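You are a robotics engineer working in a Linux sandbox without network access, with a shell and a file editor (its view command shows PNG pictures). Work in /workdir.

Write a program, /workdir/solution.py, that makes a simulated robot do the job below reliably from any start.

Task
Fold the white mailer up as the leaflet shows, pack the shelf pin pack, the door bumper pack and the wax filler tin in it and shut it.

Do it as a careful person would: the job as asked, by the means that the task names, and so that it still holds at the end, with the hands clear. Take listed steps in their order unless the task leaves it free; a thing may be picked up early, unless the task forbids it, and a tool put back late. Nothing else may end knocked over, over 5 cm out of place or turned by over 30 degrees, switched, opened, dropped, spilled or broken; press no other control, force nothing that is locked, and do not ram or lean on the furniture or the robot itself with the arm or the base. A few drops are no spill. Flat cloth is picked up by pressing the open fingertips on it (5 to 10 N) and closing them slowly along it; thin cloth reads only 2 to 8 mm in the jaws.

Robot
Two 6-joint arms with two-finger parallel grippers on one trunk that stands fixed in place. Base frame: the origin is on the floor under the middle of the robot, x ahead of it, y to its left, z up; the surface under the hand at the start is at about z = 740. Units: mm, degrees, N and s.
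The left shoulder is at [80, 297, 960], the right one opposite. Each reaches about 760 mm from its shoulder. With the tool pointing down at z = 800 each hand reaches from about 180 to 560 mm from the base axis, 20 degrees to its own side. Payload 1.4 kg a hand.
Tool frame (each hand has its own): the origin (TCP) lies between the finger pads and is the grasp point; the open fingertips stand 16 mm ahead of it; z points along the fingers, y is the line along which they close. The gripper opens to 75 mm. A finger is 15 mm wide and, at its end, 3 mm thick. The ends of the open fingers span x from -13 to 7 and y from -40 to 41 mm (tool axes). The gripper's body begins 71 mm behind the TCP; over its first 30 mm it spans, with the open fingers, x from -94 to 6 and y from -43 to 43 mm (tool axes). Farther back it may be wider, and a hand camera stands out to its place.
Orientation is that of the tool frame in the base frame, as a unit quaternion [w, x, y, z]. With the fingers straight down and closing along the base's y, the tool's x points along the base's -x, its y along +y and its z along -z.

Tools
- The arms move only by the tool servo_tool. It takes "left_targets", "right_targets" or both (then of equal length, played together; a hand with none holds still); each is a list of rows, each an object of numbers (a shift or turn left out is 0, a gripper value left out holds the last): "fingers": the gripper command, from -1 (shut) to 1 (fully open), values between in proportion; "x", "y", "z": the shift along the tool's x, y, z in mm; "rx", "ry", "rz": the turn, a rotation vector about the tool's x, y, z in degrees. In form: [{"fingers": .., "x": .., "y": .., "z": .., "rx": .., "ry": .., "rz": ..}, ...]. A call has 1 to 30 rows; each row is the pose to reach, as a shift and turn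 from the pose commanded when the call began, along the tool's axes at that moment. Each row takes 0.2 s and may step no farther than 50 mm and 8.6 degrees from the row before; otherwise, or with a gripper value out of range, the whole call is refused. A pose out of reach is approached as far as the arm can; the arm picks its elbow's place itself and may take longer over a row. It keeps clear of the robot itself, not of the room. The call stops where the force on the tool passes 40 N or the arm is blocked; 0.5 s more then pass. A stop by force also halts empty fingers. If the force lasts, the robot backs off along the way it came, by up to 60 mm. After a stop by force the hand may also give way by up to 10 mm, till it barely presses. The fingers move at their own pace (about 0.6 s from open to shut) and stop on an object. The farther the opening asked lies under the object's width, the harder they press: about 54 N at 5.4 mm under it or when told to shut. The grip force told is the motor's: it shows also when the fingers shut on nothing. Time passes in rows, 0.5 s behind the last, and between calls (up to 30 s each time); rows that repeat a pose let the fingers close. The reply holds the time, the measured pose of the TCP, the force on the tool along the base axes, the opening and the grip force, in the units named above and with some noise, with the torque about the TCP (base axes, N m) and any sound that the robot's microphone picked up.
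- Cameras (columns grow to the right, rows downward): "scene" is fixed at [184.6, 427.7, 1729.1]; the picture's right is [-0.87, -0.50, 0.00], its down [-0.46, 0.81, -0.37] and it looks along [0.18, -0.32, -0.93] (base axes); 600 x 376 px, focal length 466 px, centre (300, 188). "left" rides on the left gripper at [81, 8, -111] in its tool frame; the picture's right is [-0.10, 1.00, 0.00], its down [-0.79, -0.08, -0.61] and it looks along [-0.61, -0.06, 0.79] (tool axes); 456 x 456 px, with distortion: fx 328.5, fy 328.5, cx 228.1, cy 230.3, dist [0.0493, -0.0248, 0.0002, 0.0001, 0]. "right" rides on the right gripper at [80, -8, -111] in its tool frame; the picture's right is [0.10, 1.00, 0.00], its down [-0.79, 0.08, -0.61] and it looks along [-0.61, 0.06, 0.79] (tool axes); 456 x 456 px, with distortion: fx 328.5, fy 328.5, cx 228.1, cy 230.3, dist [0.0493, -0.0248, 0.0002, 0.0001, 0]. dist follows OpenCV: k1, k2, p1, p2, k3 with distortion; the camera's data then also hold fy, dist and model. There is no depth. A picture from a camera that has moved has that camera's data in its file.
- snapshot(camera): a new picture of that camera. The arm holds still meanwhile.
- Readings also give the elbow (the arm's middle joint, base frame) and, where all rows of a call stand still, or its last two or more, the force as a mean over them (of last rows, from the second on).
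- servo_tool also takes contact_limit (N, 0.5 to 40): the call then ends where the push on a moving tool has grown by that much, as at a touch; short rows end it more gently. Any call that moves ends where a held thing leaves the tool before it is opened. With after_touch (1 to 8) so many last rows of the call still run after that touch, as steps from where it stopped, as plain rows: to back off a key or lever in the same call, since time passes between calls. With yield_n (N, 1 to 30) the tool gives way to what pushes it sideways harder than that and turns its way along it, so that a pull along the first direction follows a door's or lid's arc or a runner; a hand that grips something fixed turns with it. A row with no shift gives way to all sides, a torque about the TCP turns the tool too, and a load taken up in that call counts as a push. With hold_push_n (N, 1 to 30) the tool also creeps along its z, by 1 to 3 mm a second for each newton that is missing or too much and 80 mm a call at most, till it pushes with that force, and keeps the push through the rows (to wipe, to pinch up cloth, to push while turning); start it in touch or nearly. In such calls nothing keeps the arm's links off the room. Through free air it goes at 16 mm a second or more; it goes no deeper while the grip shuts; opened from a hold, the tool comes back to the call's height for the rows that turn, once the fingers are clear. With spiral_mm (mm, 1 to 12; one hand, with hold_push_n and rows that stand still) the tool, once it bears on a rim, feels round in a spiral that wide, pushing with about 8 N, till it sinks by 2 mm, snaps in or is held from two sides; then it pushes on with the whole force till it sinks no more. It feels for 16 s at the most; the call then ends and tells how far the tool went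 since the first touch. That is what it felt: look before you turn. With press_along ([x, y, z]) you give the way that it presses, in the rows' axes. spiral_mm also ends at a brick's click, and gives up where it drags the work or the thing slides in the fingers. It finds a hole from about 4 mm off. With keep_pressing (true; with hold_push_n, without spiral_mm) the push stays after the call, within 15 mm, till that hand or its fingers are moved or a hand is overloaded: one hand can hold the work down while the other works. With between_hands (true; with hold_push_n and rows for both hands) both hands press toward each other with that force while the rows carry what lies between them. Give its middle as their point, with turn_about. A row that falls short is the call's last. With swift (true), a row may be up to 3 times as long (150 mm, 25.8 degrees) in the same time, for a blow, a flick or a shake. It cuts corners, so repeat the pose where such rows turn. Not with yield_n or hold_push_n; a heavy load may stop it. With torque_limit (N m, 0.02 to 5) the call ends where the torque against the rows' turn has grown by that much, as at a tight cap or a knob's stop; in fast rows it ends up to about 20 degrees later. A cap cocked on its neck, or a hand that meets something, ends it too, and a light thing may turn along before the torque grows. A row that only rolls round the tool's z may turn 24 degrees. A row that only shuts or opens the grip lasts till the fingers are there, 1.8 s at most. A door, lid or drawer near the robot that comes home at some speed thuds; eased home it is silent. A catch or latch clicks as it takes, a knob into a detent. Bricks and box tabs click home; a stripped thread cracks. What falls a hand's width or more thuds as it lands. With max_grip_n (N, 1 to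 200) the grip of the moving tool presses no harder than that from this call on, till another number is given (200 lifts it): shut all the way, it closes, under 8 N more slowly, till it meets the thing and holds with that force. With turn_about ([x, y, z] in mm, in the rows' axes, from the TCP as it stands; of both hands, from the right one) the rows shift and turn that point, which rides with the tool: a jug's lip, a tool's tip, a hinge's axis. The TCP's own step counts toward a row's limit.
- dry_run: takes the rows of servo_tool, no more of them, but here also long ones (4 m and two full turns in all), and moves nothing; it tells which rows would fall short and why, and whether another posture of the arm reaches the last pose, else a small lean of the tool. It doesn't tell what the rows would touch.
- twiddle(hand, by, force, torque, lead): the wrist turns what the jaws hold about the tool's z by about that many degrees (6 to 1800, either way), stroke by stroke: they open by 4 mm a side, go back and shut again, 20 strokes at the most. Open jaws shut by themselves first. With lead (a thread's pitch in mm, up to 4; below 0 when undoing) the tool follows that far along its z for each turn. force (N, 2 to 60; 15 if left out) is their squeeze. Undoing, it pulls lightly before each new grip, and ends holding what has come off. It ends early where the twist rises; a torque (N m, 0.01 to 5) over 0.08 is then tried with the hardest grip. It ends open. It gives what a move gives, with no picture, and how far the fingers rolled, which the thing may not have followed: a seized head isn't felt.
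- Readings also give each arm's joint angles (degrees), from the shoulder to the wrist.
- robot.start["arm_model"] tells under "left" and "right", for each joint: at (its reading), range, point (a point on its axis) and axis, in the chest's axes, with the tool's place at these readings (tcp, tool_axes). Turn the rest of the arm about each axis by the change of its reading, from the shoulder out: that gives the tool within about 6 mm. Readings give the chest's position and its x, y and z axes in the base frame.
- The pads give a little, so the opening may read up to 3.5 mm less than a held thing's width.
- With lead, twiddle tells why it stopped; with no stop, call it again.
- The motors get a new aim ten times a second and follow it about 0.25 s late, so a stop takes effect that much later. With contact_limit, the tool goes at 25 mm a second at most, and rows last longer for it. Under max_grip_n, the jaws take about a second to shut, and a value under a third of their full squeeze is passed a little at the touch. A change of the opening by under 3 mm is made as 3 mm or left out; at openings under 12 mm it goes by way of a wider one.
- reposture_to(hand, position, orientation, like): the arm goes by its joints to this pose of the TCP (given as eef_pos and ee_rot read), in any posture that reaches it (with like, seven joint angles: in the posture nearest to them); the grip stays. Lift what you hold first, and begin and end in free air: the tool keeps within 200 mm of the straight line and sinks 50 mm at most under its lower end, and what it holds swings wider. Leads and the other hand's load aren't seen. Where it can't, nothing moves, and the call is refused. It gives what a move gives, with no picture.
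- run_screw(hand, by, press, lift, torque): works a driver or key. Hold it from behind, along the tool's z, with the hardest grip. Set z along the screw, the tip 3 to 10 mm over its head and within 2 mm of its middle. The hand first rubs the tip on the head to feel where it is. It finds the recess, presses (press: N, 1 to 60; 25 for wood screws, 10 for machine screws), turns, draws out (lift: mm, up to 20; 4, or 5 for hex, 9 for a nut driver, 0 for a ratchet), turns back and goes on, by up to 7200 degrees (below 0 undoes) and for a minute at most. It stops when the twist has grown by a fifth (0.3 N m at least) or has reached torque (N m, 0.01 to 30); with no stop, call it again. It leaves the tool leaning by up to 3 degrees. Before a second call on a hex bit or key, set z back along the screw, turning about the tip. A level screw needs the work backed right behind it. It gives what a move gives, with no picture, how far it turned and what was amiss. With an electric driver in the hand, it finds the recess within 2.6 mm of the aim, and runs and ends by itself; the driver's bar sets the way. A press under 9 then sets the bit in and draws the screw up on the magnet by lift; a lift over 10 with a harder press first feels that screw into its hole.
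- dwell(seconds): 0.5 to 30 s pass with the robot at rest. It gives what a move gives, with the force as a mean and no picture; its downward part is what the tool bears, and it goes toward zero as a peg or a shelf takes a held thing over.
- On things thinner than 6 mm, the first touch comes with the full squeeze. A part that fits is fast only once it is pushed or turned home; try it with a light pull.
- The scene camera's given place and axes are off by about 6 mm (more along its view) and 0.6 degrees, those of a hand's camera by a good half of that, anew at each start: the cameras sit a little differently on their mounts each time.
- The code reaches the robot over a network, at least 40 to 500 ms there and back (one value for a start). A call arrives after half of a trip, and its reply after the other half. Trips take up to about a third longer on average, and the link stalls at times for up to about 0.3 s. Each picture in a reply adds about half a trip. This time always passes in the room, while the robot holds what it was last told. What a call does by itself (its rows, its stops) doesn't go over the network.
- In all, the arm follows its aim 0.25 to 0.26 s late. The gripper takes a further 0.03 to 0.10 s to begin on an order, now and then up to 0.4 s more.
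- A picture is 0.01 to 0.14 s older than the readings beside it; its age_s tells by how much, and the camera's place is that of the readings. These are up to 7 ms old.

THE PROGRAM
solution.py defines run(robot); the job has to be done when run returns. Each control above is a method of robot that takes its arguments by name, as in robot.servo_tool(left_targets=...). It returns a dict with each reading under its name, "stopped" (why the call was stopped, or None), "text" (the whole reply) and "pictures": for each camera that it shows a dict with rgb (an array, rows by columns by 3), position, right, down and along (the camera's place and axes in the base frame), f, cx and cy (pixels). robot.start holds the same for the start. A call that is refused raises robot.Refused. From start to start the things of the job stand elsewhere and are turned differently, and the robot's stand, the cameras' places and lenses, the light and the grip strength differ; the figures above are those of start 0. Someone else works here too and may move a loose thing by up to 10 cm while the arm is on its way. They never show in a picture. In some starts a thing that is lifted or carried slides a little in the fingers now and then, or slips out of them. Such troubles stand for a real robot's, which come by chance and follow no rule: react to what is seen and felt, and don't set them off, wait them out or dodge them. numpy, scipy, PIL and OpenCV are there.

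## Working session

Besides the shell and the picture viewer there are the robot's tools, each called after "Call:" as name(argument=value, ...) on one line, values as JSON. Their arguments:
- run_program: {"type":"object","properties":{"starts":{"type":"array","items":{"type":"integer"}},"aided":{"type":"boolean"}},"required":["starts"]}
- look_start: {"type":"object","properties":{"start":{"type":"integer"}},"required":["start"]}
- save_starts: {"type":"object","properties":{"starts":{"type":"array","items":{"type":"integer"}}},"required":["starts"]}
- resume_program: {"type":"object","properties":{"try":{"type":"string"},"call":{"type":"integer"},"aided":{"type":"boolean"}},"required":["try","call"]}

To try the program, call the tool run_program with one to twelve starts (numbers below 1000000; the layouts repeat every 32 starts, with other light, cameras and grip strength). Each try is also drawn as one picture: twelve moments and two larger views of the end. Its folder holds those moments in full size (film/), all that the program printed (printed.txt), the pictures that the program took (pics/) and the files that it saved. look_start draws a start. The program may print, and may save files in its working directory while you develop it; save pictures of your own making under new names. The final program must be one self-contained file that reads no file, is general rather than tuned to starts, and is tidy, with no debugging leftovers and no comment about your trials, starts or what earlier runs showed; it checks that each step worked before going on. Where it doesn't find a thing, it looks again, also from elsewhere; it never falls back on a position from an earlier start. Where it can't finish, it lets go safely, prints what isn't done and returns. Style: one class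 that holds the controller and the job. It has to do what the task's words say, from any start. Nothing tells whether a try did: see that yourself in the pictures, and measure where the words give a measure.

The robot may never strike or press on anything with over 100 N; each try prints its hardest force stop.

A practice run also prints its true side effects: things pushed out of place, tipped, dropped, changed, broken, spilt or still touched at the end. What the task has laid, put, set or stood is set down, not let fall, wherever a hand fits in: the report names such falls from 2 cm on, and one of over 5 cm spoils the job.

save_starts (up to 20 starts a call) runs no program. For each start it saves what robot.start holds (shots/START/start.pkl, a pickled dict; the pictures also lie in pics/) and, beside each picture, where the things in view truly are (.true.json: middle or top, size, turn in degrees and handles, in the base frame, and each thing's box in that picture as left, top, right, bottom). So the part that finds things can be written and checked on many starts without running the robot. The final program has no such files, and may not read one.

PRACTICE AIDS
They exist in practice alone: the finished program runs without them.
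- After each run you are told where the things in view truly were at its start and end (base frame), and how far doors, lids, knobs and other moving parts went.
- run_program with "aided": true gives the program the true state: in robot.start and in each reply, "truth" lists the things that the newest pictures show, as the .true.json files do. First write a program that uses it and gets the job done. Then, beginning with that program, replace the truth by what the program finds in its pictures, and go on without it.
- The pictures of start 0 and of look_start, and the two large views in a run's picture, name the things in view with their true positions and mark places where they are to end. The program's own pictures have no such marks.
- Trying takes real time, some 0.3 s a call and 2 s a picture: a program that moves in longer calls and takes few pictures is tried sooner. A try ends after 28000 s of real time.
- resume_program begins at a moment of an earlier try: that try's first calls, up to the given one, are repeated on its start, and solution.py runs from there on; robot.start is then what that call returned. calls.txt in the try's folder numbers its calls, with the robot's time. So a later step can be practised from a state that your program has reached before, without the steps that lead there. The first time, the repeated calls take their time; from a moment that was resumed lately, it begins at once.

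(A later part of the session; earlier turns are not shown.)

```bash
cd /workdir && cat src/f_lid.py
```

```text
    # ---------------------------------------------------------------- shutting

    def pin(self, hand):
        """Holds the box down with shut fingers laid on the front end of a side wall."""
        def at(rise=0.0):
            side = 90 + 105 * SIGN[hand]
            return self.box @ shift(-80 * SIGN[hand], -34, 69 + rise) @ tool(side + 110 * SIGN[hand], 57, side)

        if norm(self.force[hand]):
            return
        self.approach(hand, lambda: at(14), 0, max_grip_n=20)
        self.move(hand, at(10))
        self.settle(hand)
        self.move(hand, at(), step=5)
        self.press(hand, 9)
        self.note('pinned', hand)

    def fold_wing(self, hand):
        name = hand + ' wing'

        def at(a, back=0.0):
            H = self.hinge(name)
            up = np.sign(H[2, 1])
            return H @ ry(-a) @ shift(36, up * 82) @ rx(-90 * up) @ tool(0, 38) @ shift(z=-back)

        self.approach(hand, lambda: at(self.angle[name], 45), 40, 185, name)
        self.twist(hand, name, at)
        self.look(hand)

    def step_wings(self):
        for hand, other in ((R, L), (L, R)):
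            if self.angle[hand + ' wing'] >= 82:
                continue
            self.take_wall(hand)
            x, y, yaw = {L: (378, 30, -95), R: (372, -12, -81)}[hand]
            self.carry([hand], [(max(x, self.near + 42), y, yaw)])
            self.let_go(hand, 30, 40)
            self.move(hand, shift(0, 60 * SIGN[hand], 20) @ self.aim(hand))
            self.look(hand, doubt=8)
            self.pin(other)
            for _ in range(3):
                if self.angle[hand + ' wing'] < 82:
                    self.fold_wing(hand)
            if self.angle[hand + ' wing'] < 82:
                raise Trouble(f'the {hand} wing does not stay in')
            self.fix(hand + ' wing', self.angle[hand + ' wing'])
            if hand == R:
                self.park(R, L)

    def step_tuck(self):
        def at(lid, a, back=0.0, along=0):
            H = self.hinge('tuck', {**self.angle, 'lid': lid})
            return self.across(H, (38 + back) * cos(a), (38 + back) * sin(a), a - 90, along, 40)

        if self.angle['tuck'] > 35:
            return
        self.pin(R)
        self.approach(L, lambda: at(self.angle['lid'], self.angle['tuck'], 14, -100), 50, height=215)
        lid, start = self.angle['lid'], self.angle['tuck']
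        self.move(L, at(lid, start), step=14)
        self.take(L, 35)
        self.move(L, [at(*stage) for stage in np.linspace((lid, start), (-14, 90), 16)[1:]], wait=1)
        self.note('over', L)
        self.dwell(7)
        self.move(L, [at(*stage) for stage in np.linspace((-14, 90), (3, 47), 7)[1:]])
        self.fingers(L, 30)
        self.move(L, at(3, 47, 28))
        self.bent('lid', 0, 4)
        self.bent('tuck', 46, 8)
        self.look(L, R)
        self.move(L, shift(-20, 0, 25) @ self.aim(L))
        if self.angle['tuck'] <= 35:
            raise Trouble('the tuck takes no crease')

    def jaws(self, lid, bend, depth, slack=0.0, reach=34):
        """Tool pose and opening with one fingertip on the tuck and the other behind the lid,
        `depth` under their crease."""
        near, far = apply(ry(-bend), (reach, 0, -1.5))[::2], np.array([-depth, -1.5 - slack])
        H = self.hinge('tuck', {**self.angle, 'lid': lid})
        return self.across(H, *near, heading(far - near), 0, 32, norm(far - near) / 2), norm(far - near)

    def thumb(self, lid, tilt=0, gap=58):
        """Tool pose with one fingertip on the lid and the other free before it."""
        H = self.hinge('tuck', {**self.angle, 'lid': lid})
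        return self.across(H, -36, -1.5, tilt - lid - 90, 0, 32, -gap / 2)

    def lower_lid(self):
        """Clamps the tuck under the lid between the fingers and leads it down behind the front wall."""
        def follow(down, *stages):
            poses, gaps = zip(*(self.jaws(max(angle, min(angle + lid - 3, 58)), *rest) for angle, *rest in stages))
            self.move(L, list(poses), gap=list(gaps), force=(0, 0, -down), step=5, swing=3, wait=1)
            self.note(f'{stages[-1]}', L)

        self.pin(R)
        lid, bend = self.angle['lid'], self.angle['tuck']
        first = (bend, -34 * cos(bend), 14)
        T, gap = self.jaws(lid, *first)
        self.travel({L: shift(-50, 0, 40) @ T}, {L: gap}, 215, max_grip_n=40)
        self.move(L, [shift(-20, 0, 32) @ T, shift(z=14) @ T])
        self.settle(L)
        closing = [(12, 72, -10, 15), (12, 90, 0, 15), (13, 105, 11, 12), (15, 120, 23, 6), (18, 135, 35), (18, 140, 36)]
        follow(0, (2, *first), (10, bend + 8, -34 * cos(bend + 8), 14))
        follow(2, *(stage for stage in closing if stage[1] > min(bend + 8, 130)))
        if apply(self.actual(L), TIP)[2] > apply(self.aim(L), TIP)[2] + 24:
            self.bent('lid', lid)
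            self.bent('tuck', 50)
            raise Trouble('a finger is caught on the edge of the lid')
        follow(2, (26, 132, 36), (36, 124, 36))
        self.travel({R: shift(0, -60, 30) @ self.aim(R)}, height=85)
        follow(3, (50, 118, 36), (62, 115, 36))
        follow(3, (74, 112, 36))
        T = self.aim(L)
        self.close_in({L: T}, (6, 6, 12))
        self.note('closed in', L)
        lead = self.aim(L) @ inv(T)
        self.bent('lid', 50)
        self.bent('tuck', 76)
        self.move(L, [lead @ self.thumb(75, 25, 48), lead @ self.thumb(76, 10)], gap=[48, 58], step=4, swing=3, wait=1)
        self.note('released', L)
        self.move(L, [lead @ self.thumb(82), lead @ self.thumb(90)], step=4, swing=3, wait=1)

    def step_lid(self):
        """Shuts the lid, presses it home and sees whether it stays."""
        if self.angle['lid'] < 62 and self.doubt['lid'] <= 4:
            self.lower_lid()
        else:
            self.approach(L, lambda: shift(z=25) @ self.thumb(self.angle['lid']), 58, 170)
            self.move(L, [self.thumb(a) for a in np.linspace(self.angle['lid'], 90, 5)], step=4, swing=3, wait=1)
        self.note('down', L)
        self.press(L, 7, 5)
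        self.press(L, 15, 6)
        self.note('pressed', L)
        height = apply(self.actual(L), TIP)[2] - TABLE
        self.move(L, shift(z=70) @ self.aim(L), force=(0, 0, 0), step=8)
        self.park(R)
        self.fix('lid', 91)
        self.fix('tuck', 88)
        with suppress(Trouble):
            if 55 < height < 72 and self.look(L, doubt=8) > 0.52:
                return self.park(L)
        self.bent('lid', 52)
        self.bent('tuck', 58)
        raise Trouble('the lid does not stay shut')

    # ---------------------------------------------------------------- the job

    def withdraw(self):
        """Sets down or lets go of what the hands hold and takes them aside."""
        self.told = dict.fromkeys(SIGN)
        for hand in SIGN:
            with suppress(Trouble):
                self.relax(hand)
        if self.load and self.gap[R] == 0 and self.holds(self.load[0]):
            with suppress(Trouble):
                self.move(R, [self.raised(self.aim(R), 100), self.gate()], by_joints=True, step=24)
                self.put(*self.load, 55)
        self.load = None
        for hand in SIGN:
            if not self.parked(hand):
                with suppress(Trouble):
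                    self.let_go(hand, min(75, self.opening(hand) + 22))
                with suppress(Trouble):
                    self.move(hand, self.raised(self.aim(hand), 120))
                self.park(hand, height=0)

    def recover(self):
        """Finds out anew how the mailer and the things lie."""
        self.withdraw()
        if self.left:
            self.doubt = dict.fromkeys(self.doubt, 20)
            with suppress(Trouble):
                self.look(doubt=12)
            hand = L if self.box[1, 3] > 0 else R
            self.face(hand, apply(self.box, (0, 0, 30)), 190)
            self.look(hand, doubt=12)
            with suppress(Trouble):
                self.measure(hand, *self.doubt)
            self.withdraw()

    def attempt(self, step):
        """Carries out a step, anew if it meets with trouble."""
        for tries in range(1, 4):
            try:
                if tries > 1:
                    self.recover()
                return step()
            except (Trouble, self.robot.Refused) as trouble:
                self.troubled(trouble)
                if tries == 3:
                    raise

    def run(self):
        """Takes the steps in their order. If one fails for good, lets go and tells what is not done."""
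        steps = [(self.step_calibrate, 'find the blank and the things'),
                 (self.step_clear, 'make room'),
                 (self.step_turn, 'turn the blank'),
                 (self.step_front, 'raise the front wall'),
                 (self.step_carry, 'bring the blank before both hands'),
                 (self.step_front_ears, 'fold the front ears in'),
                 (self.step_crease_sides, 'crease the sides'),
                 (self.step_back_ears, 'fold the back ears in'),
                 (self.step_left_side, 'raise the back wall and lock the left side'),
                 (self.step_right_side, 'lock the right side'),
                 (self.step_pack, 'pack the things'),
                 (self.step_wings, "fold the lid's wings in"),
                 (self.step_tuck, 'crease the tuck'),
                 (self.step_lid, 'shut the lid')]
        for k, (step, _) in enumerate(steps):
            try:
                self.attempt(step)
            except (Trouble, self.robot.Refused) as trouble:
                with suppress(Trouble, self.robot.Refused):
                    self.withdraw()
                print(f'Gave up: {trouble}. Not done: {", ".join(words for _, words in steps[k:])}.')
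                return
        print('The mailer is folded, packed and shut.')


def run(robot):
    Job(robot).run()
```

```bash
cd /workdir && cat src/b_motion.py
```

```text
class Job:
    def __init__(self, robot):
        self.robot = robot
        self.reply = robot.start
        self.bracket = {h: inv(self.read(h)) @ self.given(robot.start['pictures'][h]) for h in SIGN}
        self.error = {'scene': np.zeros(6), L: np.zeros(18), R: np.zeros(18)}   # of camera, joints and shoulder
        self.stand = {h: self.footing(h) for h in SIGN}
        self.sent = {h: self.read(h) for h in SIGN}       # the pose that the robot was last told
        self.q = {h: self.joints(h) for h in SIGN}        # the joint angles last aimed at
        self.way = {h: np.zeros(6) for h in SIGN}         # the way that each joint last went
        self.trim = {h: np.zeros(6) for h in SIGN}
        self.force = {h: np.zeros(3) for h in SIGN}       # what each hand is to press with ...
        self.contact = {h: TIP for h in SIGN}             # ... at this point of the tool
        self.gap = {h: 75.0 for h in SIGN}
        self.told = dict.fromkeys(SIGN)                   # the opening that the robot was last told
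        self.heard = ''
        self.bench = (385, 170, -90)                      # where both hands reach the mailer best
        self.box = flat(*self.bench)
        self.angle = dict.fromkeys(PANELS, 0.0)
        self.doubt = {}                                   # how far off the angle of each bent flap may be
        self.things = {}                                  # name: (x, y, yaw) of what is still to be packed
        self.load = None                                  # the thing in the right hand and the pose that took it
        self.near = self.far = self.left = self.right = 0     # how far the table is known to be free

    # ---------------------------------------------------------------- arms

    def read(self, hand):
        w, x, y, z = self.reply[hand + '_ee_rot']
        return pose(Rotation.from_quat([x, y, z, w]).as_matrix(), self.reply[hand + '_eef_pos'])

    def joints(self, hand, read=None):
        """The joint angles behind the play in the gears, for a pose as the motors tell it."""
        q = inverse(hand, self.read(hand) if read is None else read)[0]
        return q - BACKLASH * np.clip(2 * (inverse(hand, self.sent[hand])[0] - q) / STICTION, -1, 1)

    def footing(self, hand):
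        """Where the arm truly stands. Its errors are counted about the tool's home, as they cancel there."""
        told, bent = (forward(hand, HOME + offset)[:3, 3] for offset in (0, self.error[hand][6:12]))
        return shift(*told) @ awry(self.error[hand][12:]) @ ry(-0.65) @ shift(*-bent)

    def limbs(self, hand, q):
        """True frames of the joints and of the tool."""
        return self.stand[hand] @ links(hand, HOME + GEARING * (q - HOME) + self.error[hand][6:12])

    def place(self, hand, q):
        return self.limbs(hand, q)[-1]

    def reach(self, hand, T):
        """Joint angles that truly give a tool pose, and how much room is left to any limit of the arm."""
        q, room = inverse(hand, inv(self.stand[hand]) @ T)
        q = HOME + (q - HOME - self.error[hand][6:12]) / GEARING
        return q, min(room, (q - LIMITS[:, 0]).min(), (LIMITS[:, 1] - q).min())

    def actual(self, hand):
        return self.place(hand, self.joints(hand))

    def aim(self, hand):
        return self.place(hand, self.q[hand])

    def opening(self, hand):
        return self.reply[hand + '_finger_gap']

    def solve(self, hand, T):
        """Joint angles for a tool pose. At the edge of the reach the tool leans a little about its fingertips."""
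        tip = apply(T, TIP)
        pivot = shift(*tip) @ rz(heading(tip[:2] - (60, 300 * SIGN[hand])))
        for lean in sorted(range(-14, 15), key=abs):
            q, room = self.reach(hand, pivot @ ry(lean) @ inv(pivot) @ T)
            if room >= 1:
                return q
        raise Trouble(f'the {hand} hand cannot reach {tip.round()}')

    def choose(self, hand, options, poses, room=6, over=0):
        """The first option whose poses the hand reaches with room to spare and with its body
        that much over the table, else the roomiest."""
        return max(options, key=lambda option: min(
            room, *(min(self.reach(hand, T)[1], headroom(T) - over) for T in poses(*option))))

    def play(self, paths, gaps=None, forces=None, **options):
        """Runs paths of joint angles. The aims lead the soft joints by their friction
        and by what it takes to press with the wanted force."""
        aims, fingers = {}, {}
        for hand, path in paths.items():
            before = self.force[hand]
            after = np.array((forces or {}).get(hand, before), float)
            aims[hand] = [inverse(hand, self.sent[hand])[0]]
            for i, q in enumerate(path):
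                last = self.force[hand]
                self.force[hand] = before + (after - before) * min(1, (i + 1) / np.clip(len(path) - 1, 1, 3))
                self.way[hand] = np.clip(self.way[hand] + (q - self.q[hand]) / 0.2, -1, 1)
                self.q[hand] = q
                J = jacobian(hand, q, self.contact[hand])
                give = np.degrees(np.r_[self.force[hand] @ J[:, :3], min(last, self.force[hand], key=norm) @ J[:, 3:]] / STIFFNESS)
                aim = q + STICTION * self.way[hand] + self.trim[hand] + give
                for _ in range(20 if norm(give) else 0):  # the robot takes no aim in its bench or far from the tool
                    far = norm((forward(hand, aim) - forward(hand, q))[:3, 3]) > 128
                    if not far and clearance({hand: aim}) > 4:
                        break
                    aim -= give / 20 * np.repeat([far, 1], 3)
                aims[hand].append(np.clip(aim, LIMITS[:, 0] + 1, LIMITS[:, 1] - 1))
            wanted = (gaps or {}).get(hand)
            fingers[hand] = np.broadcast_to(self.gap[hand] if wanted is None else wanted, len(path))
            self.gap[hand] = fingers[hand][-1]
        self.stream([{h: (forward(h, aims[h][i + 1]), fingers[h][i]) for h in paths}
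                     for i in range(len(path))], options)

    def stream(self, rows, options):
        """Sends rows of {hand: (pose, opening)} in as many calls as it takes. A stop makes both
        hands forget their aims; after a harmless one they take them up again."""
        idle = {h: (self.sent[h], self.gap[h]) for h in SIGN if h not in rows[0]}
        for _ in range(40):
            fine, before = [], self.sent
            for row in rows:
                steps = [inv(before[h]) @ T for h, (T, _) in row.items()]
                n = int(max(max(norm(D[:3, 3]) / 45, norm(turn_of(D)) / 8.2) for D in steps)) + 1
                fine += [{h: (blend(before[h], T, (i + 1) / n), gap) for h, (T, gap) in row.items()} for i in range(n)]
                before = {h: T for h, (T, _) in row.items()}
            targets = {}
            for row in fine[:30]:
                for hand, (T, gap) in row.items():
                    D = inv(self.sent[hand]) @ T
                    values = dict(zip(('x', 'y', 'z', 'rx', 'ry', 'rz'), map(float, [*D[:3, 3], *turn_of(D)])))
                    if hand not in idle and (gap != self.told[hand] or 'max_grip_n' in options):
                        values['fingers'], self.told[hand] = float(np.clip(gap / 37.5 - 1, -1, 1)), gap
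                    targets.setdefault(hand + '_targets', []).append(values)
            self.reply = self.robot.servo_tool(**targets, **options)
            self.heard += self.reply.get('heard', '')
            stopped = self.reply['stopped']
            short = [key for key in self.reply if 'out of reach' in key]
            done = min(30, len(fine))
            self.sent.update({hand: T for hand, (T, _) in fine[done - 1].items()})
            lost = [hand for hand in SIGN if stopped or any(hand in key for key in short)]
            self.sent.update({hand: self.read(hand) for hand in lost})
            self.told.update(dict.fromkeys(lost))
            if short or (stopped and 'left the tool' not in stopped):
                for hand in lost:
                    self.q[hand], self.force[hand] = self.joints(hand), np.zeros(3)
                raise Trouble(stopped or f'{short[0]}: {self.reply[short[0]]}')
            rows = fine[done:]
            if stopped:
                found = re.search(r'row (\d+)', stopped)
                rows = [{**idle, **row} for row in fine[min(int(found[1]) if found else done, len(fine) - 1):]]
                options = {key: value for key, value in options.items() if key != 'max_grip_n'}
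            if not rows:
                return
        raise Trouble('a move does not come to its end')

    def move_both(self, goals, gaps=None, forces=None, step=30, swing=6, by_joints=False, wait=0, **options):
        """Leads each hand through its list of poses; an opening may be given for each pose."""
        gaps = gaps or {}
        paths, fingers = {h: [] for h in goals}, {h: [] for h in goals}
        at, opening = {h: self.aim(h) for h in goals}, dict(self.gap)
        for k in range(len(next(iter(goals.values())))):
            def between(h, t):
                if by_joints:
                    return self.place(h, (1 - t) * self.reach(h, at[h])[0] + t * self.solve(h, goals[h][k]))
                return blend(at[h], goals[h][k], t)

            parts = [inv(between(h, i / 4)) @ between(h, (i + 1) / 4) for h in goals for i in range(4)]
            n = int(4 * max(max(norm(D[:3, 3]) / step, norm(turn_of(D)) / swing) for D in parts) - 1e-3) + 1
            for h in goals:
                paths[h] += [self.solve(h, between(h, (i + 1) / n)) for i in range(n)]
                if np.ndim(gaps.get(h)):
                    fingers[h] += list(np.linspace(opening[h], gaps[h][k], n + 1)[1:])
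                    opening[h] = gaps[h][k]
                else:
                    fingers[h] += [self.gap[h] if gaps.get(h) is None else gaps[h]] * n
                at[h] = goals[h][k]
        self.play({h: p + p[-1:] * wait for h, p in paths.items()},
                  {h: f + f[-1:] * wait for h, f in fingers.items()}, forces, **options)

    def move(self, hand, poses, gap=None, force=None, **options):
        self.move_both({hand: poses if isinstance(poses, list) else [poses]}, {hand: gap},
                       None if force is None else {hand: force}, **options)

    def press(self, hand, down, rows=4):
        self.play({hand: [self.q[hand]] * rows}, forces={hand: (0, 0, -down)})

    def fingers(self, hand, gap, rows=2, **options):
        self.play({hand: [self.q[hand]] * rows}, {hand: gap}, **options)

    def dwell(self, seconds):
        """A crease that is held for a while keeps more of its bend."""
        self.reply = self.robot.dwell(seconds=seconds)
        self.heard += self.reply.get('heard', '')

    def grip(self, hand, newtons):
        """Shuts the fingers where they are and tells the opening."""
        self.fingers(hand, 0, rows=4, max_grip_n=newtons)
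        return self.opening(hand)

    def settle(self, hand):
        """Works off what is left of the hand's error in free air."""
        for _ in range(2):
            if norm(apply(self.actual(hand), TIP) - apply(self.aim(hand), TIP)) < 1.2:
                return
            error = self.q[hand] - self.joints(hand)
            slack = inverse(hand, self.sent[hand])[0] - self.joints(hand)
            self.way[hand] = np.where(abs(error) > 0.08, np.sign(error), np.clip(slack / STICTION, -1, 1))
            self.trim[hand] += np.where(error * slack > 0, np.clip(slack - STICTION * self.way[hand], -1, 1)
                                        * (abs(slack) > STICTION), 0)
            self.play({hand: [self.q[hand]]})

    def relax(self, hand):
        """Aims the hand at where it is, so that it no longer strains at what it touches."""
        self.q[hand], self.way[hand], self.trim[hand] = self.joints(hand), np.zeros(6), np.zeros(6)
        self.play({hand: [self.q[hand]] * 2}, forces={hand: (0, 0, 0)})

    def close_in(self, goals, most):
        """Moves the aims on by what the loaded fingertips fall short of their goals."""
        for _ in range(2):
            lag = {h: apply(T, TIP) - apply(self.actual(h), TIP) for h, T in goals.items()}
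            self.move_both({h: [shift(*np.clip(lag[h], -np.array(most), most)) @ self.aim(h)] for h in goals}, step=8, wait=1)

    def raised(self, T, height):
        return shift(z=max(0, TABLE + height - apply(T, TIP)[2])) @ T

    def travel(self, goals, gaps=None, height=100, **options):
        """Takes hands up to a height, across and down to their goals; round by their own
        sides where the direct way is too narrow."""
        for hand in goals:
            self.trim[hand], self.contact[hand] = np.zeros(6), TIP
        if any(norm(self.force[h]) or apply(self.aim(h), TIP)[2] < TABLE + height - 5 for h in goals):
            self.move_both({h: [self.raised(self.aim(h), height)] for h in goals}, forces={h: (0, 0, 0) for h in goals})
        stops = {h: [self.raised(T, height), T] for h, T in goals.items()}
        over = {h: self.solve(h, stops[h][0]) for h in goals}
        room = [clearance({**self.q, **{h: (1 - t) * self.q[h] + t * over[h] for h in goals}}) for t in np.linspace(0, 1, 15)]
        if min(room) < min(room[0], room[-1], 8) - 3 or any(self.parked(h) for h in goals):
            stops = {h: [self.aside(h)] + stops[h] for h in goals}
        self.move_both(stops, gaps, step=42, swing=8, by_joints=True, **options)

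    def aside(self, hand):
        return shift(270, 400 * SIGN[hand], TABLE + 200) @ tool(180)

    def nook(self, hand):
        """Where a hand waits: swung out so far that the arm hides nothing from the scene camera."""
        shoulder = shift(60, 300 * SIGN[hand])
        return shoulder @ rz({L: 70, R: -30}[hand]) @ inv(shoulder) @ self.aside(hand)

    def parked(self, hand):
        return norm((self.aim(hand) - self.nook(hand))[:3, 3]) < 20

    def park(self, *hands, height=100):
        hands = [hand for hand in hands if not self.parked(hand)]
        if hands:
            self.travel({h: self.aside(h) for h in hands}, height=height)
            self.move_both({h: [self.nook(h)] for h in hands}, step=42, swing=8, by_joints=True)

    # ---------------------------------------------------------------- the mailer's geometry

    def hinge(self, name, angle=None, box=None):
        """Frame of a panel's crease."""
        parent, frame, _ = PANELS[name]
        if parent is None:
            return (self.box if box is None else box) @ frame
        return self.panel(parent, angle, box) @ frame

    def panel(self, name, angle=None, box=None):
        return self.hinge(name, angle, box) @ ry(-(angle or self.angle)[name])

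    def touches(self, hand, postures, margin):
        """Whether an arm comes that near to a raised flap in any of these postures."""
        balls = [spheres(hand, self.limbs(hand, q)) for q in postures]
        middles, radii = np.vstack([p for p, _ in balls]), np.hstack([r + margin for _, r in balls])
        for name, (_, _, outline) in PANELS.items():
            frame = self.panel(name)
            p = apply(inv(frame), middles)
            beyond = np.maximum(0, np.maximum(np.min(outline, 0) - p[:, :2], p[:, :2] - np.max(outline, 0)))
            if frame[2, 2] < 0.99 and (np.hypot(norm(beyond), p[:, 2]) < radii).any():
                return True
        return False

    def across(self, H, x, z, tilt, along=0, lean=0, aside=0):
        """Tool pose that closes across the crease H. The point `aside` from the middle of the
        fingertips toward the crease's parent lies at (x, z), and `along` farther from the robot
        than the crease's origin. The body tilts over the parent and leans toward the robot."""
        away = np.sign(H[0, 1] - H[1, 1] / 3)
        return H @ shift(x, along * away, z) @ ry(-tilt) @ shift(aside) @ tool(-90 * away, lean, -90 * away)
```

```bash
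cd /workdir && cat src/c_vision.py
```

```text
    # ---------------------------------------------------------------- seeing

    def develop(self, camera, picture):
        """Frees a picture of its distortion and marks where the arms hide the view."""
        f, centre = picture['f'], np.array([picture['cx'], picture['cy']])
        lens = np.array([[f, 0, centre[0]], [0, picture.get('fy', f), centre[1]], [0, 0, 1]])
        ideal = np.array([[f, 0, centre[0]], [0, f, centre[1]], [0, 0, 1]])
        size = np.array(picture['rgb'].shape[1::-1])
        maps = cv2.initUndistortRectifyMap(lens, np.array(picture.get('dist', [0] * 5), float), None, ideal, size, cv2.CV_32FC1)
        rgb = cv2.remap(np.asarray(picture['rgb'], np.float32), *maps, cv2.INTER_CUBIC, borderMode=cv2.BORDER_REPLICATE)
        rgb = np.maximum(cv2.GaussianBlur(rgb, (0, 0), 0.6), 0)
        shot = SimpleNamespace(camera=camera, f=f, centre=centre, size=size, rgb=rgb, given=self.given(picture),
                               light=np.log(rgb[..., 2] * 0.5 + rgb[..., 1] * 0.5 + 15), wobble=np.zeros(6))
        if camera in SIGN:
            shot.q = self.joints(camera, shot.given @ inv(self.bracket[camera]))
        free = np.zeros(rgb.shape[:2], np.uint8)
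        free[(maps[0] > 1) & (maps[1] > 1) & (maps[0] < size[0] - 2) & (maps[1] < size[1] - 2)] = 1
        for hand in SIGN:
            parts = arm_parts(self.limbs(hand, shot.q if hand == camera else self.joints(hand)), self.opening(hand))
            for corners in parts[-3:] if hand == camera else parts:
                uv, depth = pixels(shot, self.viewpoint(shot), corners)
                if depth.max() > 40:
                    cv2.fillConvexPoly(free, cv2.convexHull(uv.astype(np.int32)), 0)
        shot.free = cv2.erode(free, np.ones((7, 7)))
        return shot

    @staticmethod
    def given(picture):
        axes = np.c_[picture['right'], picture['down'], picture['along']]
        return pose(Rotation.from_matrix(axes).as_matrix(), picture['position'])

    def shoot(self, camera):
        return self.develop(camera, self.robot.snapshot(camera=camera)['pictures'][camera])

    def viewpoint(self, shot):
        """The camera's pose for a picture, with all that is known of its errors."""
        name = shot.camera
        T = self.place(name, shot.q) @ self.bracket[name] if name in SIGN else shot.given
        return T @ awry(self.error[name]) @ awry(shot.wobble)

    def frames(self):
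        """For each panel, the move from its place in the flat blank to where it is."""
        return np.array([self.panel(name) for name in NAMES]) @ UNFOLD

    def match(self, shots, doubt, reach):
        """Sets the mailer's edges against the pictures. Tells for each point its panel, how it moves
        with each unknown, the steps of brightness near it, and how near the camera is."""
        frames, found = self.frames(), []
        for i, shot in enumerate(shots):
            camera = self.viewpoint(shot)
            owner, place, slope = visible_edges(frames, shot, camera)
            if not len(owner):
                continue
            wrench, blocks = np.c_[slope, np.radians(np.cross(place, slope))], []
            for key, sigma in doubt.items():
                twists = np.zeros((len(sigma), 6))
                if key in ('box', shot.camera, i) or key in PANELS:
                    for k, change in enumerate(np.eye(len(sigma)) * 1e-3):
                        before = self.panel(key if key in PANELS else 'floor')
                        self.nudge(shots, key, change)
                        D = camera @ inv(self.viewpoint(shot)) @ self.panel(key if key in PANELS else 'floor') @ inv(before)
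                        self.nudge(shots, key, -change)
                        twists[k] = np.r_[D[:3, 3], turn_of(D)] * 1e3
                blocks.append(wrench @ twists.T * (CARRIES[key][owner, None] if key in PANELS else 1))
            off, clear, free = steps_near(shot, pixels(shot, camera, place)[0], unit(slope @ camera[:3, :2]), reach)
            found.append([a[free] for a in (owner, np.hstack(blocks), off, clear, norm(place - camera[:3, 3]))])
        if not found:
            raise Trouble('the mailer is out of sight')
        return [np.concatenate(parts) for parts in zip(*found)]

    def nudge(self, shots, key, change):
        if key == 'box':
            self.box = flat(*(unflat(self.box) + change))
        elif key in PANELS:
            self.angle[key] += change[0]
        elif key in self.error:
            self.error[key] += change
            self.stand.update({key: self.footing(key)} if key in SIGN else {})
        else:
            shots[key].wobble += change

    def fit(self, shots, doubt, search=True):
        """Adjusts the unknowns, each known so far to within its doubt, till the mailer's edges fall on
        those in the pictures. Tells the doubt that is left and the share of edges that were found."""
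        doubt = {key: np.atleast_1d(np.array(sigma, float)) for key, sigma in doubt.items()}
        ends = np.cumsum([len(sigma) for sigma in doubt.values()])
        where = {key: slice(end - len(sigma), end) for (key, sigma), end in zip(doubt.items(), ends)}
        sigma = np.hstack(list(doubt.values()))
        moved = np.hstack([shots[key].wobble if isinstance(key, int) else self.error.get(key, 0 * doubt[key]) for key in doubt])
        spread = sigma.copy()
        for key in ['box'] + [name for name in NAMES if doubt.get(name, 0) > 2.5] if search else []:
            part, size = where[key], doubt[key]
            if key == 'box':
                grid, starts, spread[part] = np.array(list(product(np.linspace(-2.6, 2.6, 19), repeat=3))) * size, [0], size / 7
            else:
                n = int(size[0] * 0.3 + 0.5)
                grid, starts, spread[part] = np.arange(-4, 4.1)[:, None], 8 * np.arange(-n, n + 1), 0.6
            best = (-np.inf, None)
            for start in starts:
                self.nudge(shots, key, start + 0 * size)
                owner, J, off, clear, _ = self.match(shots, doubt, 60 if key == 'box' else 30)
                self.nudge(shots, key, -start + 0 * size)
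                use = np.ones(len(J), bool) if key == 'box' else CARRIES[key][owner]
                J, off, clear = J[use], off[use], clear[use]
                width = np.sqrt(1 + J ** 2 @ spread ** 2)[:, None]
                table = (clear[..., None] * np.exp(-0.5 * ((np.arange(-64, 65) - off[..., None]) / width[..., None]) ** 2)).max(1)
                index = np.clip(J[:, part] @ grid.T + 64.5, 0, 128).astype(int)
                score = np.take_along_axis(table / np.sqrt(width), index, 1).sum(0) - 0.5 * (((start + grid) / size) ** 2).sum(1)
                best = max(best, (score.max(), start + grid[score.argmax()]), key=lambda choice: choice[0])
            self.nudge(shots, key, best[1])
            moved[part] += best[1]
        for loose in (1, 0.4, 0.1):
            owner, J, off, clear, distance = self.match(shots, doubt, 30 if loose == 1 else 12)
            change, rows = np.zeros(len(sigma)), np.arange(len(J))
            width = np.sqrt(J ** 2 @ spread ** 2) * loose * search + 1 + 2 * loose
            for share in (1, 1, 0.8, 0.6, 0.5):
                miss = off - (J @ change)[:, None]
                weights = clear / (1 + (miss / np.maximum(width * share, 1)[:, None]) ** 2) ** 2
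                pick = weights.argmax(1)
                weight = weights[rows, pick] / np.maximum(width * share / 2, 1)
                information = J.T @ (J * weight[:, None]) + np.diag(sigma ** -2)
                change = np.linalg.solve(information, J.T @ (weight * off[rows, pick]) - moved / sigma ** 2)
            moved += change
            for key, part in where.items():
                self.nudge(shots, key, change[part])
        left = np.sqrt(np.diag(np.linalg.inv(information)))
        met = ((abs(miss) < 2) & (clear > 0.1)).any(1)
        return SimpleNamespace(left={key: left[part] for key, part in where.items()}, owner=owner, met=met, distance=distance)

    def bent(self, name, angle, doubt=12):
        self.angle[name], self.doubt[name] = angle, doubt

    def fix(self, name, angle):
        self.angle[name] = angle
        self.doubt.pop(name, None)

    def look(self, *hands, doubt=5):
        """Measures the mailer's place and its flaps' angles with the scene camera and those of some hands."""
        return self.study([self.shoot(camera) for camera in ('scene', *hands)], doubt)

    def study(self, shots, doubt):
        """Fits the mailer to pictures; searches round its last place if it matches poorly there.
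        Tells the share of its edges that were found."""
        box, angle, fits = self.box, dict(self.angle), []
        wobbles = {i: WOBBLE if shot.camera in SIGN else WOBBLE * (2, 2, 4, 0.3, 0.3, 0.3) for i, shot in enumerate(shots)}
        for handicap in (0, 0.15):
            if handicap:
                self.scan(shots, unflat(box)[2] + np.arange(-45, 46, 3), 110 + 3 * doubt)
            found = self.fit(shots, {'box': (doubt, doubt, 0.4 * doubt), **wobbles, **self.doubt})
            fits.append((found.met.sum() / max(70, len(found.met)) - handicap, found, self.box, self.angle))
            self.box, self.angle = box, dict(angle)
            if fits[-1][0] > 0.6:
                break
            for shot in shots:
                shot.wobble[:] = 0
        share, found, *place = max(fits, key=lambda fit: fit[0])
        if share < 0.35:
            raise Trouble('the mailer is not to be seen')
        self.box, self.angle = place
        for name in self.doubt:
            afar = 0.25 if self.doubt[name] > 4 and 'ear' not in name else 0
            weight = CARRIES[name][found.owner] * np.where(found.distance < 400, 1, afar)
            if weight @ found.met > max(8, 0.65 * weight.sum()) and found.left[name][0] < 1.5:
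                self.doubt[name] = 2
            else:
                self.angle[name] = angle[name]
        return share

    def measure(self, hand, *names):
        """Looks till the angles of these flaps are known, also from other places."""
        self.look(hand)
        for name in names:
            for view in ((0, 0), (70, 20, 90), (-70, 20, -90), (0, 35)):
                middle = apply(self.panel(name), (*np.mean(PANELS[name][2], 0), 0))
                if self.doubt[name] > 4 and self.face(hand, middle, 130, *view):
                    self.look(hand)
            if self.doubt[name] > 4:
                raise Trouble(f'the {name} flap is not to be seen')

    def approach(self, hand, goal, gap, height=100, flap=None, doubt=5, **options):
        """Goes to the pose that `goal` tells and looks from there, above all at one flap; goes again
        if the mailer is found elsewhere."""
        if flap:
            self.doubt[flap] = max(self.doubt[flap], 8) if flap in self.doubt else 1
        for _ in range(3):
            T = goal()
            self.travel({hand: T}, {hand: gap}, height, **options)
            self.look(hand, doubt=doubt)
            if norm(apply(goal(), TIP) - apply(T, TIP)) < 10 and norm(turn_of(inv(T) @ goal())) < 10:
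                return
        raise Trouble('the mailer does not stay in its place')

    def scan(self, shots, yaws, span=900):
        """Looks for the mailer's outline within a span of its last place, in pictures laid flat on the table."""
        x, y = np.meshgrid(np.arange(0, 900, 4.0), np.arange(-400, 700, 4.0))
        field, best = np.zeros((2, *x.shape), np.float32), (-np.inf, None)
        for shot in shots:
            uv, depth = pixels(shot, self.viewpoint(shot), np.dstack([x, y, 0 * x + TABLE + 2]))
            uv = uv.astype(np.float32)
            light = cv2.GaussianBlur(cv2.remap(shot.light, uv, None, cv2.INTER_LINEAR), (0, 0), 0.7)
            fall = -np.array(np.gradient(light))[::-1]
            free = cv2.erode(cv2.remap(shot.free, uv, None, cv2.INTER_NEAREST), np.ones((3, 3))) * (depth > 30)
            field += fall / np.hypot(np.hypot(*fall), 0.06) * free
        field = [cv2.GaussianBlur(part, (0, 0), 1) for part in field]
        camera, place = self.viewpoint(shots[0]), unflat(self.box)[:2]
        whole = SimpleNamespace(f=shots[0].f, centre=np.array([2000, 2000]), size=np.array([4000, 4000]))
        for yaw in yaws:
            self.box = flat(*place, yaw)
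            _, points, slope = visible_edges(self.frames(), whole, camera)
            sight = points - camera[:3, 3]
            cells = ((points + sight * ((TABLE + 2 - points[:, 2]) / sight[:, 2])[:, None])[:, :2] - place) / 4 + 90.5
            stencil = np.zeros((181, 181, 2), np.float32)
            np.add.at(stencil, tuple(np.clip(cells, 0, 180).astype(int).T[::-1]), unit(slope[:, :2]))
            score = sum(cv2.filter2D(field[k], -1, stencil[..., k], borderType=cv2.BORDER_CONSTANT) for k in (0, 1))
            score *= np.hypot(x - place[0], y - place[1]) < span
            best = max(best, (score.max(), (x.flat[score.argmax()], y.flat[score.argmax()], yaw)), key=lambda choice: choice[0])
        self.box = flat(*best[1])

    def face(self, hand, target, distance, roll=0, lean=0, toward=0):
        """Takes a hand to where, that far from a point, its camera has it in free view; tells whether it got there.
        It rolls and leans as told, counted from the way to the shoulder, and leans on as the reach calls for."""
        home = heading(np.array([60, 300 * SIGN[hand]]) - target[:2])
        top = max(apply(self.panel(name), (max(outline)[0], 0, 0))[2] for name, (_, _, outline) in PANELS.items()) - TABLE
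        for more in sorted(range(-24, 61, 6), key=abs):
            T = shift(*target) @ rz(home) @ ry(more) @ tool(roll, lean, toward) @ shift(distance * 0.3 - 36, 0, -distance)
            q, room = self.reach(hand, T)
            if (room > 10 and clearance({**self.q, hand: q}) > 20 and headroom(T) > 50 and T[2, 3] > TABLE + 0.6 * distance
                    and T[0, 3] > 190 and not self.touches(hand, np.linspace(self.q[hand], q, 6)[2:], 20)):
                with suppress(Trouble):
                    self.travel({hand: T}, height=min(top + 65, 110))
                    return True
                break
        return False

    def survey(self, hand):
        """Pictures of the flat blank from many postures."""
        spots = apply(self.box, cuboid((-110, 110), (-62, 62, 140), [3]))
        spots = sorted(spots, key=lambda p: norm(p[:2] - (60, 300 * SIGN[hand])))
        views = ((270, 0), (130, 80), (190, 20, 28, 90), (110, 0, 36), (190, -20, 28, -90), (130, -80), (90, -20),
                 (220, 50), (220, -50), (160, 0, 14, 90), (160, 0, 14, -90))
        shots = (self.shoot(hand) for i, view in enumerate(views) if any(self.face(hand, spots[k], *view) for k in (i % 3, 0)))
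        return list(islice(shots, 7))

    def register(self, shot):
        """Shifts a picture's viewpoint till it agrees with the blank; tells whether it shows enough of it."""
        box, camera = self.box, self.viewpoint(shot)
        self.fit([shot], {'box': (12, 12, 4), 0: (3, 3, 6, 1.5, 1.5, 1.5)})
        found = self.fit([shot], {'box': (3, 3, 1), 0: (6, 6, 9, 3, 3, 3)}, search=False)
        D = inv(camera) @ box @ inv(self.box) @ self.viewpoint(shot)
        self.box, shot.wobble = box, np.r_[D[:3, 3], turn_of(D)]
        return found.met.sum() > max(40, 0.75 * len(found.met))

    def adjust(self, shots):
        """Finds the errors of the arms and cameras from pictures of the flat blank, leaving out
        pictures that don't agree with the rest; tells whether enough of them do."""
        shots = [shot for shot in shots if self.register(shot)]
        arm = (2.5, 2.5, 2.5, 0.35, 0.35, 0.35, 0.7, 0.6, 0.6, 2.5, 2, 3, 4, 4, 4, 0.3, 0.3, 0.01)
        while min(sum(shot.camera == hand for shot in shots) for hand in SIGN) >= 4:
            self.fit(shots, {'box': (30, 30, 5), 'scene': (5, 5, 9, 0.5, 0.5, 0.5), L: arm, R: arm,
                             **dict.fromkeys(range(len(shots)), WOBBLE)}, search=False)
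            odd = [norm(shot.wobble / WOBBLE) for shot in shots]
            if max(odd) < 6:
                return True
            del shots[np.argmax(odd)]
        return False

    def calibrate(self):
        """Finds the blank and learns from pictures of it how the arms and cameras truly stand; tells the pictures."""
        first = self.develop('scene', self.robot.start['pictures']['scene'])
        self.park(L, R)
        for _ in range(3):
            shots = [self.shoot('scene')]
            self.scan([first, *shots], range(-180, 180, 4))
            self.study(shots, 5)
            before = self.box
            for hand in SIGN:
                shots += self.survey(hand)
                self.park(hand)
            first = self.shoot('scene')
            self.study([first], 5)
            shots[0].wobble[:] = 0
            if norm(unflat(self.box) - unflat(before)) < 2 and self.adjust(shots):
                return shots
        raise Trouble('the pictures of the blank do not agree')

    def lay_flat(self, shot, x, y, height=0):
        """The logarithms of a picture's colours on a grid over the table, and where nothing hides the view."""
        camera, points = self.viewpoint(shot), np.dstack([x, y, 0 * x + TABLE + height])
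        uv, depth = pixels(shot, camera, points)
        free = cv2.remap(shot.free, uv.astype(np.float32), None, cv2.INTER_NEAREST) * (depth > 30)
        free *= pierce(self.frames(), camera[:3, 3], points.reshape(-1, 3)).max(0).reshape(x.shape) < 0
        return np.log(cv2.remap(shot.rgb, uv.astype(np.float32), None, cv2.INTER_LINEAR) + 8), free

    def table_edge(self, shots):
        """How far ahead the table begins: the farthest long edge that runs across before the robot."""
        x, y = np.meshgrid(np.arange(150, 410, 2.0), np.arange(-560, 500, 4.0))
        steps, seen = 0, 30
        for level, free in (self.lay_flat(shot, x, y) for shot in shots):
            free = cv2.erode(free, np.ones((3, 9)))[:, 3:-3]
            steps += (np.clip(norm(level[:, 6:] - level[:, :-6]) / 0.2 - 0.4, 0, 1) * free).sum(0)
            seen += free.sum(0)
        share = steps / seen
        return x[0, 3:-3][share >= min(0.68, share.max())].max() - 4

    def table_side(self, shots):
        """How far to the right the table is seen to be free of the dark strips that lie there."""
        x, y = np.meshgrid(self.near + np.arange(100, 300, 4.0), np.arange(-90, -240, -3.0))
        dark, seen = 0, 0
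        for level, free in (self.lay_flat(shot, x, y) for shot in shots):
            if free.sum() > 300:
                dark += ((level.max(2) < np.percentile(level.max(2)[free > 0], 70) - 0.4) * free).sum(1)
                seen += free.sum(1)
        return y[np.logical_or(dark > 0.45 * seen, seen < 20)].max(initial=y.min())

    def tint(self, name, shot, middle, cells, size):
        """The picture laid flat at the height of a thing's top: its hues, how much of that thing's colour
        they hold, and where nothing hides the view."""
        steps = (np.arange(2 * cells + 1) - cells) * size
        level, free = self.lay_flat(shot, *np.meshgrid(middle[0] + steps, middle[1] + steps), SIZES[name][2])
        hue = level[..., ::2] - level[..., 1:2]
        hue = (hue - (np.median(hue[free > 0], 0) if free.any() else 0)) @ rz(HUES[name][0])[:2, :2]
        return hue, (np.maximum(hue[..., 0] - 1.5 * abs(hue[..., 1]), 0) * free).astype(np.float32), free.astype(np.float32)

    def spot(self, name, shot, middle, span):
        """Looks for a thing within a span of a place. Tells how well the best find matches, and its (x, y, yaw)."""
        height = SIZES[name][2]
        eye, best = self.viewpoint(shot)[:3, 3], (0, None)
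        blobs = cv2.GaussianBlur(np.minimum(self.tint(name, shot, middle, span // 4, 4.0)[1], 0.45), (0, 0), 3.5)
        blobs[:, middle[0] + 4 * (np.arange(len(blobs)) - span // 4) < self.near + 10] = 0
        peaks = np.argwhere((blobs == cv2.dilate(blobs, np.ones((11, 11)))) & (blobs > 0.06))
        for peak in sorted(peaks, key=lambda peak: -blobs[tuple(peak)])[:6]:
            near = middle + (peak[::-1] - span // 4) * 4.0
            hue, tint, free = self.tint(name, shot, near, 75, 1.0)
            core = np.s_[55:96, 55:96]
            tint = np.minimum(tint / max(0.16, 0.7 * np.percentile(tint[core], 85)), 1)
            likeness = np.clip((HUES[name][1] - abs(heading((hue * tint[..., None] ** 2)[core].sum((0, 1))))) / 5, 0, 1)
            foot = (eye[:2] - near) * height / (eye[2] - TABLE)
            for yaw in ([0] if name == TIN else range(0, 180, 2)) if likeness else []:
                top = outline_of(name, yaw)
                outline = 0.875 * top if name == TIN else np.r_[top, top * (1 - height / (eye[2] - TABLE)) + foot]
                inside = np.zeros((131, 131), np.float32)
                cv2.fillConvexPoly(inside, cv2.convexHull(((outline + 65) * 16).astype(np.int32)), 1, shift=4)
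                stencil = (3 * inside - 2 * cv2.dilate(inside, np.ones((7, 7)))) / inside.sum()
                score = cv2.filter2D((tint - 0.25) * free, -1, stencil, borderType=cv2.BORDER_CONSTANT)[50:101, 50:101]
                row, column = np.unravel_index(score.argmax(), score.shape)
                best = max(best, (score.max() * likeness, (near[0] + column - 25, near[1] + row - 25, yaw)),
                           key=lambda choice: choice[0])
        return best

    def sight(self, name, shots, middle=(480, -40), span=360):
        """Notes the place of a thing if the pictures show it; tells whether they do."""
        score, place = max((self.spot(name, shot, np.array(middle), span) for shot in shots), key=lambda find: find[0])
        seen = score > (0.3 if span > 100 else 0.18)
        if seen:
            self.things[name] = place
        return seen

    def find(self, *names):
        """Looks all over the table for things, also from other places."""
        known = [self.things[name][:2] for name in names if name in self.things]
        for target in (None, *known, (400, -130), (600, -130), (450, -250), (300, -80), (450, 50), (680, -40)):
            if target is None or self.face(R, np.array([*target, TABLE]), 220):
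                shots = [self.shoot('scene'), self.shoot(R)]
                names = [name for name in names if not self.sight(name, shots)]
                if not names:
                    return
        raise Trouble(f'the {names[0]} is not to be seen')
```

```bash
cd /workdir && cat ex/inj.py && cat src/dev.py && ls runs | tail -14
```

```text
_note=Dev.note
def note(s,tag,hand=None):
    _note(s,tag,hand)
    if not hasattr(s,'inject'):
        k=int(abs(s.robot.start['pictures']['scene']['position'][0])*10)%len(INJ); s.inject=list(INJ[k]); print('  inject',s.inject)
    step=[f.name for f in traceback.extract_stack() if f.name.startswith('step_')]
    for i in s.inject:
        if step and step[0]=='step_'+i[0] and str(tag).startswith(i[1]): s.inject.remove(i); raise Trouble('injected')
Dev.note=note
INJ=[[],[('lid','(74, 112')],[('lid','(36, 124')],[('lid','released')]]

Job.STEPS=['calibrate','clear','turn','front','carry','front_ears','crease_sides','back_ears','left_side','right_side','pack','wings','tuck','lid']
FIRST=FIRST or 'calibrate'
import sys, pickle, traceback, builtins, time
np.set_printoptions(precision=1,suppress=True,linewidth=200)
LOG=open('log.txt','w')
def print(*a): LOG.write(' '.join(map(str,a))+'\n'); LOG.flush()
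REC=open('rec.pkl','wb')
def tname(n):
    n=n[13:].replace(' wall top',' top').replace(' wall','').replace('lid wing','wing').replace(' flap','')
    return n
def short(n): return ''.join(w[0] for w in n.split()) if ' ' in n else n
class Proxy:
    def __init__(s,r,n): s.r=r; s.n=n; s.start=r.start; s.Refused=r.Refused; s.truth={}; s.age={}; s.B=None; s.eat(r.start)
    def eat(s,r):
        for t in r.get('truth',[]):
            if 'now' in t and t['name'].startswith('white mailer '): s.truth[tname(t['name'])]=t['now']; s.age[tname(t['name'])]=s.n
            if t['name']=='white mailer': s.B=(*t['centre'][:2],t['yaw'],t['tilt'])
            if not t['name'].startswith('white'): s.truth[t['name']]=t
    def __getattr__(s,name):
        def call(**k):
            r=getattr(s.r,name)(**k); s.n+=1; s.eat(r)
            if r.get('stopped') or r.get('heard'): print(f'  [{s.n}] !!',(r.get('stopped') or '')[:70],r.get('heard',''))
            return r
        return call
class Dev(Job):
    seen={}; bias=None
    def note(s,tag,hand=None):
        p=s.robot; ch={k:v for k,v in p.truth.items() if k in PANELS and abs(v-s.seen.get(k,0))>(0.5 if k in('back','front') else 1.4)}; s.seen.update(ch); o=''
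        if p.B and norm(np.subtract(p.B,s.seen.get('B',0)))>1.9: s.seen['B']=p.B; o=f' B{tuple(round(v) for v in p.B)}'.replace(', ',',')
        if hand:
            Bi=inv(s.box); t=apply(Bi@s.actual(hand),TIP); e=t-apply(Bi@s.aim(hand),TIP); I=lambda v:'['+' '.join(map(str,v.round().astype(int)))+']'
            o=f'{hand[0]} {I(t)} e{I(e)} F{I(Bi[:3,:3]@s.reply[hand+"_force"])} g{s.opening(hand)}/{s.reply[hand+"_grip_force"]:.0f}'+o
        print(f'[{p.n}] {tag}',o,*[f'{short(k)}:{v:.0f}' for k,v in ch.items()])
    def report(s):
        if s.robot.B: print('   items',*[f"{k[:4]} {apply(inv(flat(*s.robot.B[:3])),t['centre']).round()} {wrap(t['yaw']-s.robot.B[2]):.0f} t{t['tilt']}" for k,t in s.robot.truth.items() if k in SIZES])
    def troubled(s,t):
        print(f'  [{s.robot.n}] TROUBLE',str(t)[:110],'@',' '.join(f'{f.name}:{f.lineno}' for f in traceback.extract_tb(t.__traceback__)[::-1] if f.name not in('stream','play','move','move_both','attempt','<listcomp>')))
        for c in ('scene',L,R): s.shoot(c)
        s.note('then',L); s.note('then',R)
    def keepit(s,**k): pickle.dump(k,REC); REC.flush()
    def develop(s,cam,p):
        shot=Job.develop(s,cam,p); r=s.robot; shot.id=(r.n,cam)
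        s.keepit(kind='shot',id=shot.id,cam=cam,p={**p,'rgb':cv2.imencode('.jpg',np.asarray(p['rgb']),[1,97,0x7,0x111111])[1]},reply={k:v for k,v in s.reply.items() if k not in('pictures','truth','text')},
            sent=dict(s.sent),truth=dict(r.truth),B=r.B,box=s.box,angle=dict(s.angle),bracket=s.bracket,error=s.error)
        return shot
    def study(s,shots,doubt):
        p=s.robot; before=dict(s.doubt); fresh={k:v for k,v in p.truth.items() if k in PANELS and p.age.get(k,-9)>=p.n-len(shots)}; box0=s.box
        who=[f.name for f in traceback.extract_stack()[::-1] if f.name not in('study','look','measure','approach')][0]
        s.keepit(kind='study',ids=[x.id for x in shots],box=s.box,angle=dict(s.angle),doubt=before,arg=doubt,truth=fresh,B=p.B,error=s.error,bias=s.bias,who=who)
        t0=time.process_time(); o=''
        try: share=Job.study(s,shots,doubt); o+=f'{share:.2f}'
        except Trouble:
            if not (FIX and p.B): raise
            o+='LOST'
        if p.B:
            e=unflat(s.box)-p.B[:3]-(0 if s.bias is None else s.bias); e[2]=wrap(e[2]); o+=f' e{e}' if abs(e).max()>2 else ''
            if FIX and s.bias is not None and (abs(e)>(6,6,2.5)).any(): s.box=flat(*(p.B[:3]+s.bias)); o+=' FIXBOX'
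        for k in PANELS:
            d=s.angle[k]-fresh.get(k,s.angle[k])
            if before.get(k,0)>4 or abs(d)>3: o+=f' {short(k)}={s.angle[k]:.0f}({d:+.0f}~{s.doubt.get(k,0):.0f})'+'?'*(k not in fresh)
            if FIX and k in before and abs(d)>5 and not (s.doubt[k]>4 and who in('pinch_up','stand_up','twist_in','raise_back')): s.angle[k]=fresh[k]; o+='FIX'
        s.note(f'look {who} {o}'+(f' {time.process_time()-t0:.0f}s' if time.process_time()-t0>3 else ''))
        return share
    def sight(s,name,shots,middle=(480,-40),span=360):
        p=s.robot; s.keepit(kind='sight',name=name,ids=[x.id for x in shots],middle=middle,span=span,box=s.box,angle=dict(s.angle),truth=p.truth.get(name),error=s.error,bias=s.bias)
        ok=Job.sight(s,name,shots,middle,span); t=p.truth.get(name); o=''
        if ok and t:
            b=np.zeros(3) if s.bias is None else s.bias; tr=np.array([*t['centre'][:2],t.get('yaw',0)])+b; e=s.things[name]-tr; e[2]=wrap(2*e[2])/2*(name!=TIN); o=f'e{e.round()}'
            if FIX and abs(e).max()>20: s.things[name]=tuple(tr); o+=' FIX'
        print(f'[{p.n}] sight {name[:4]}',np.round(s.things[name]) if ok else 'NONE',o); return ok
    def calibrate(s):
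        shots=Job.calibrate(s)
        if s.robot.B: s.bias=unflat(s.box)-s.robot.B[:3]; s.bias[2]=0
        print('  bias',s.bias,'L',s.error[L][6:12],'R',s.error[R][6:12],'edge',s.table_edge(shots)); return shots
    def table_side(s,shots):
        y=Job.table_side(s,shots); print('  side',y); return y
def run(robot):
    st=pickle.loads(STATE) if STATE else None
    p=Proxy(robot,st['n'] if st else 0); j=Dev(p); states={}
    if st: j.__dict__.update(st['job']); p.truth={**st['truth'],**p.truth}; p.B=p.B or st['B']; Dev.seen=dict(st['truth'])
    def keep(name):
        states[name]=pickle.dumps(dict(n=p.n,job={k:v for k,v in j.__dict__.items() if k not in('robot','reply','found')},truth=p.truth,B=p.B)); pickle.dump(states,open('states.pkl','wb'))
    steps=Job.STEPS[Job.STEPS.index(FIRST):]
    try:
        for name in steps:
            keep(name); print(f'== {name} [{p.n}] t={j.reply["time_s"]:.0f}')
            if name==UNTIL: break
            j.attempt(getattr(j,'step_'+name))
        else: keep('end'); print(f'== end [{p.n}] t={j.reply["time_s"]:.0f}')
    except Exception:
        print('  File '+' < '.join(f'{f.name}:{f.lineno}' for f in traceback.extract_tb(sys.exc_info()[2])[::-1])+'\n'+repr(sys.exc_info()[1]))
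    return j
055_start158
055_start159
056_start156
056_start158
056_start160
056_start161
056_start162
056_start164
056_start167
056_start168
056_start170
056_start173
056_start180
056_start184
```

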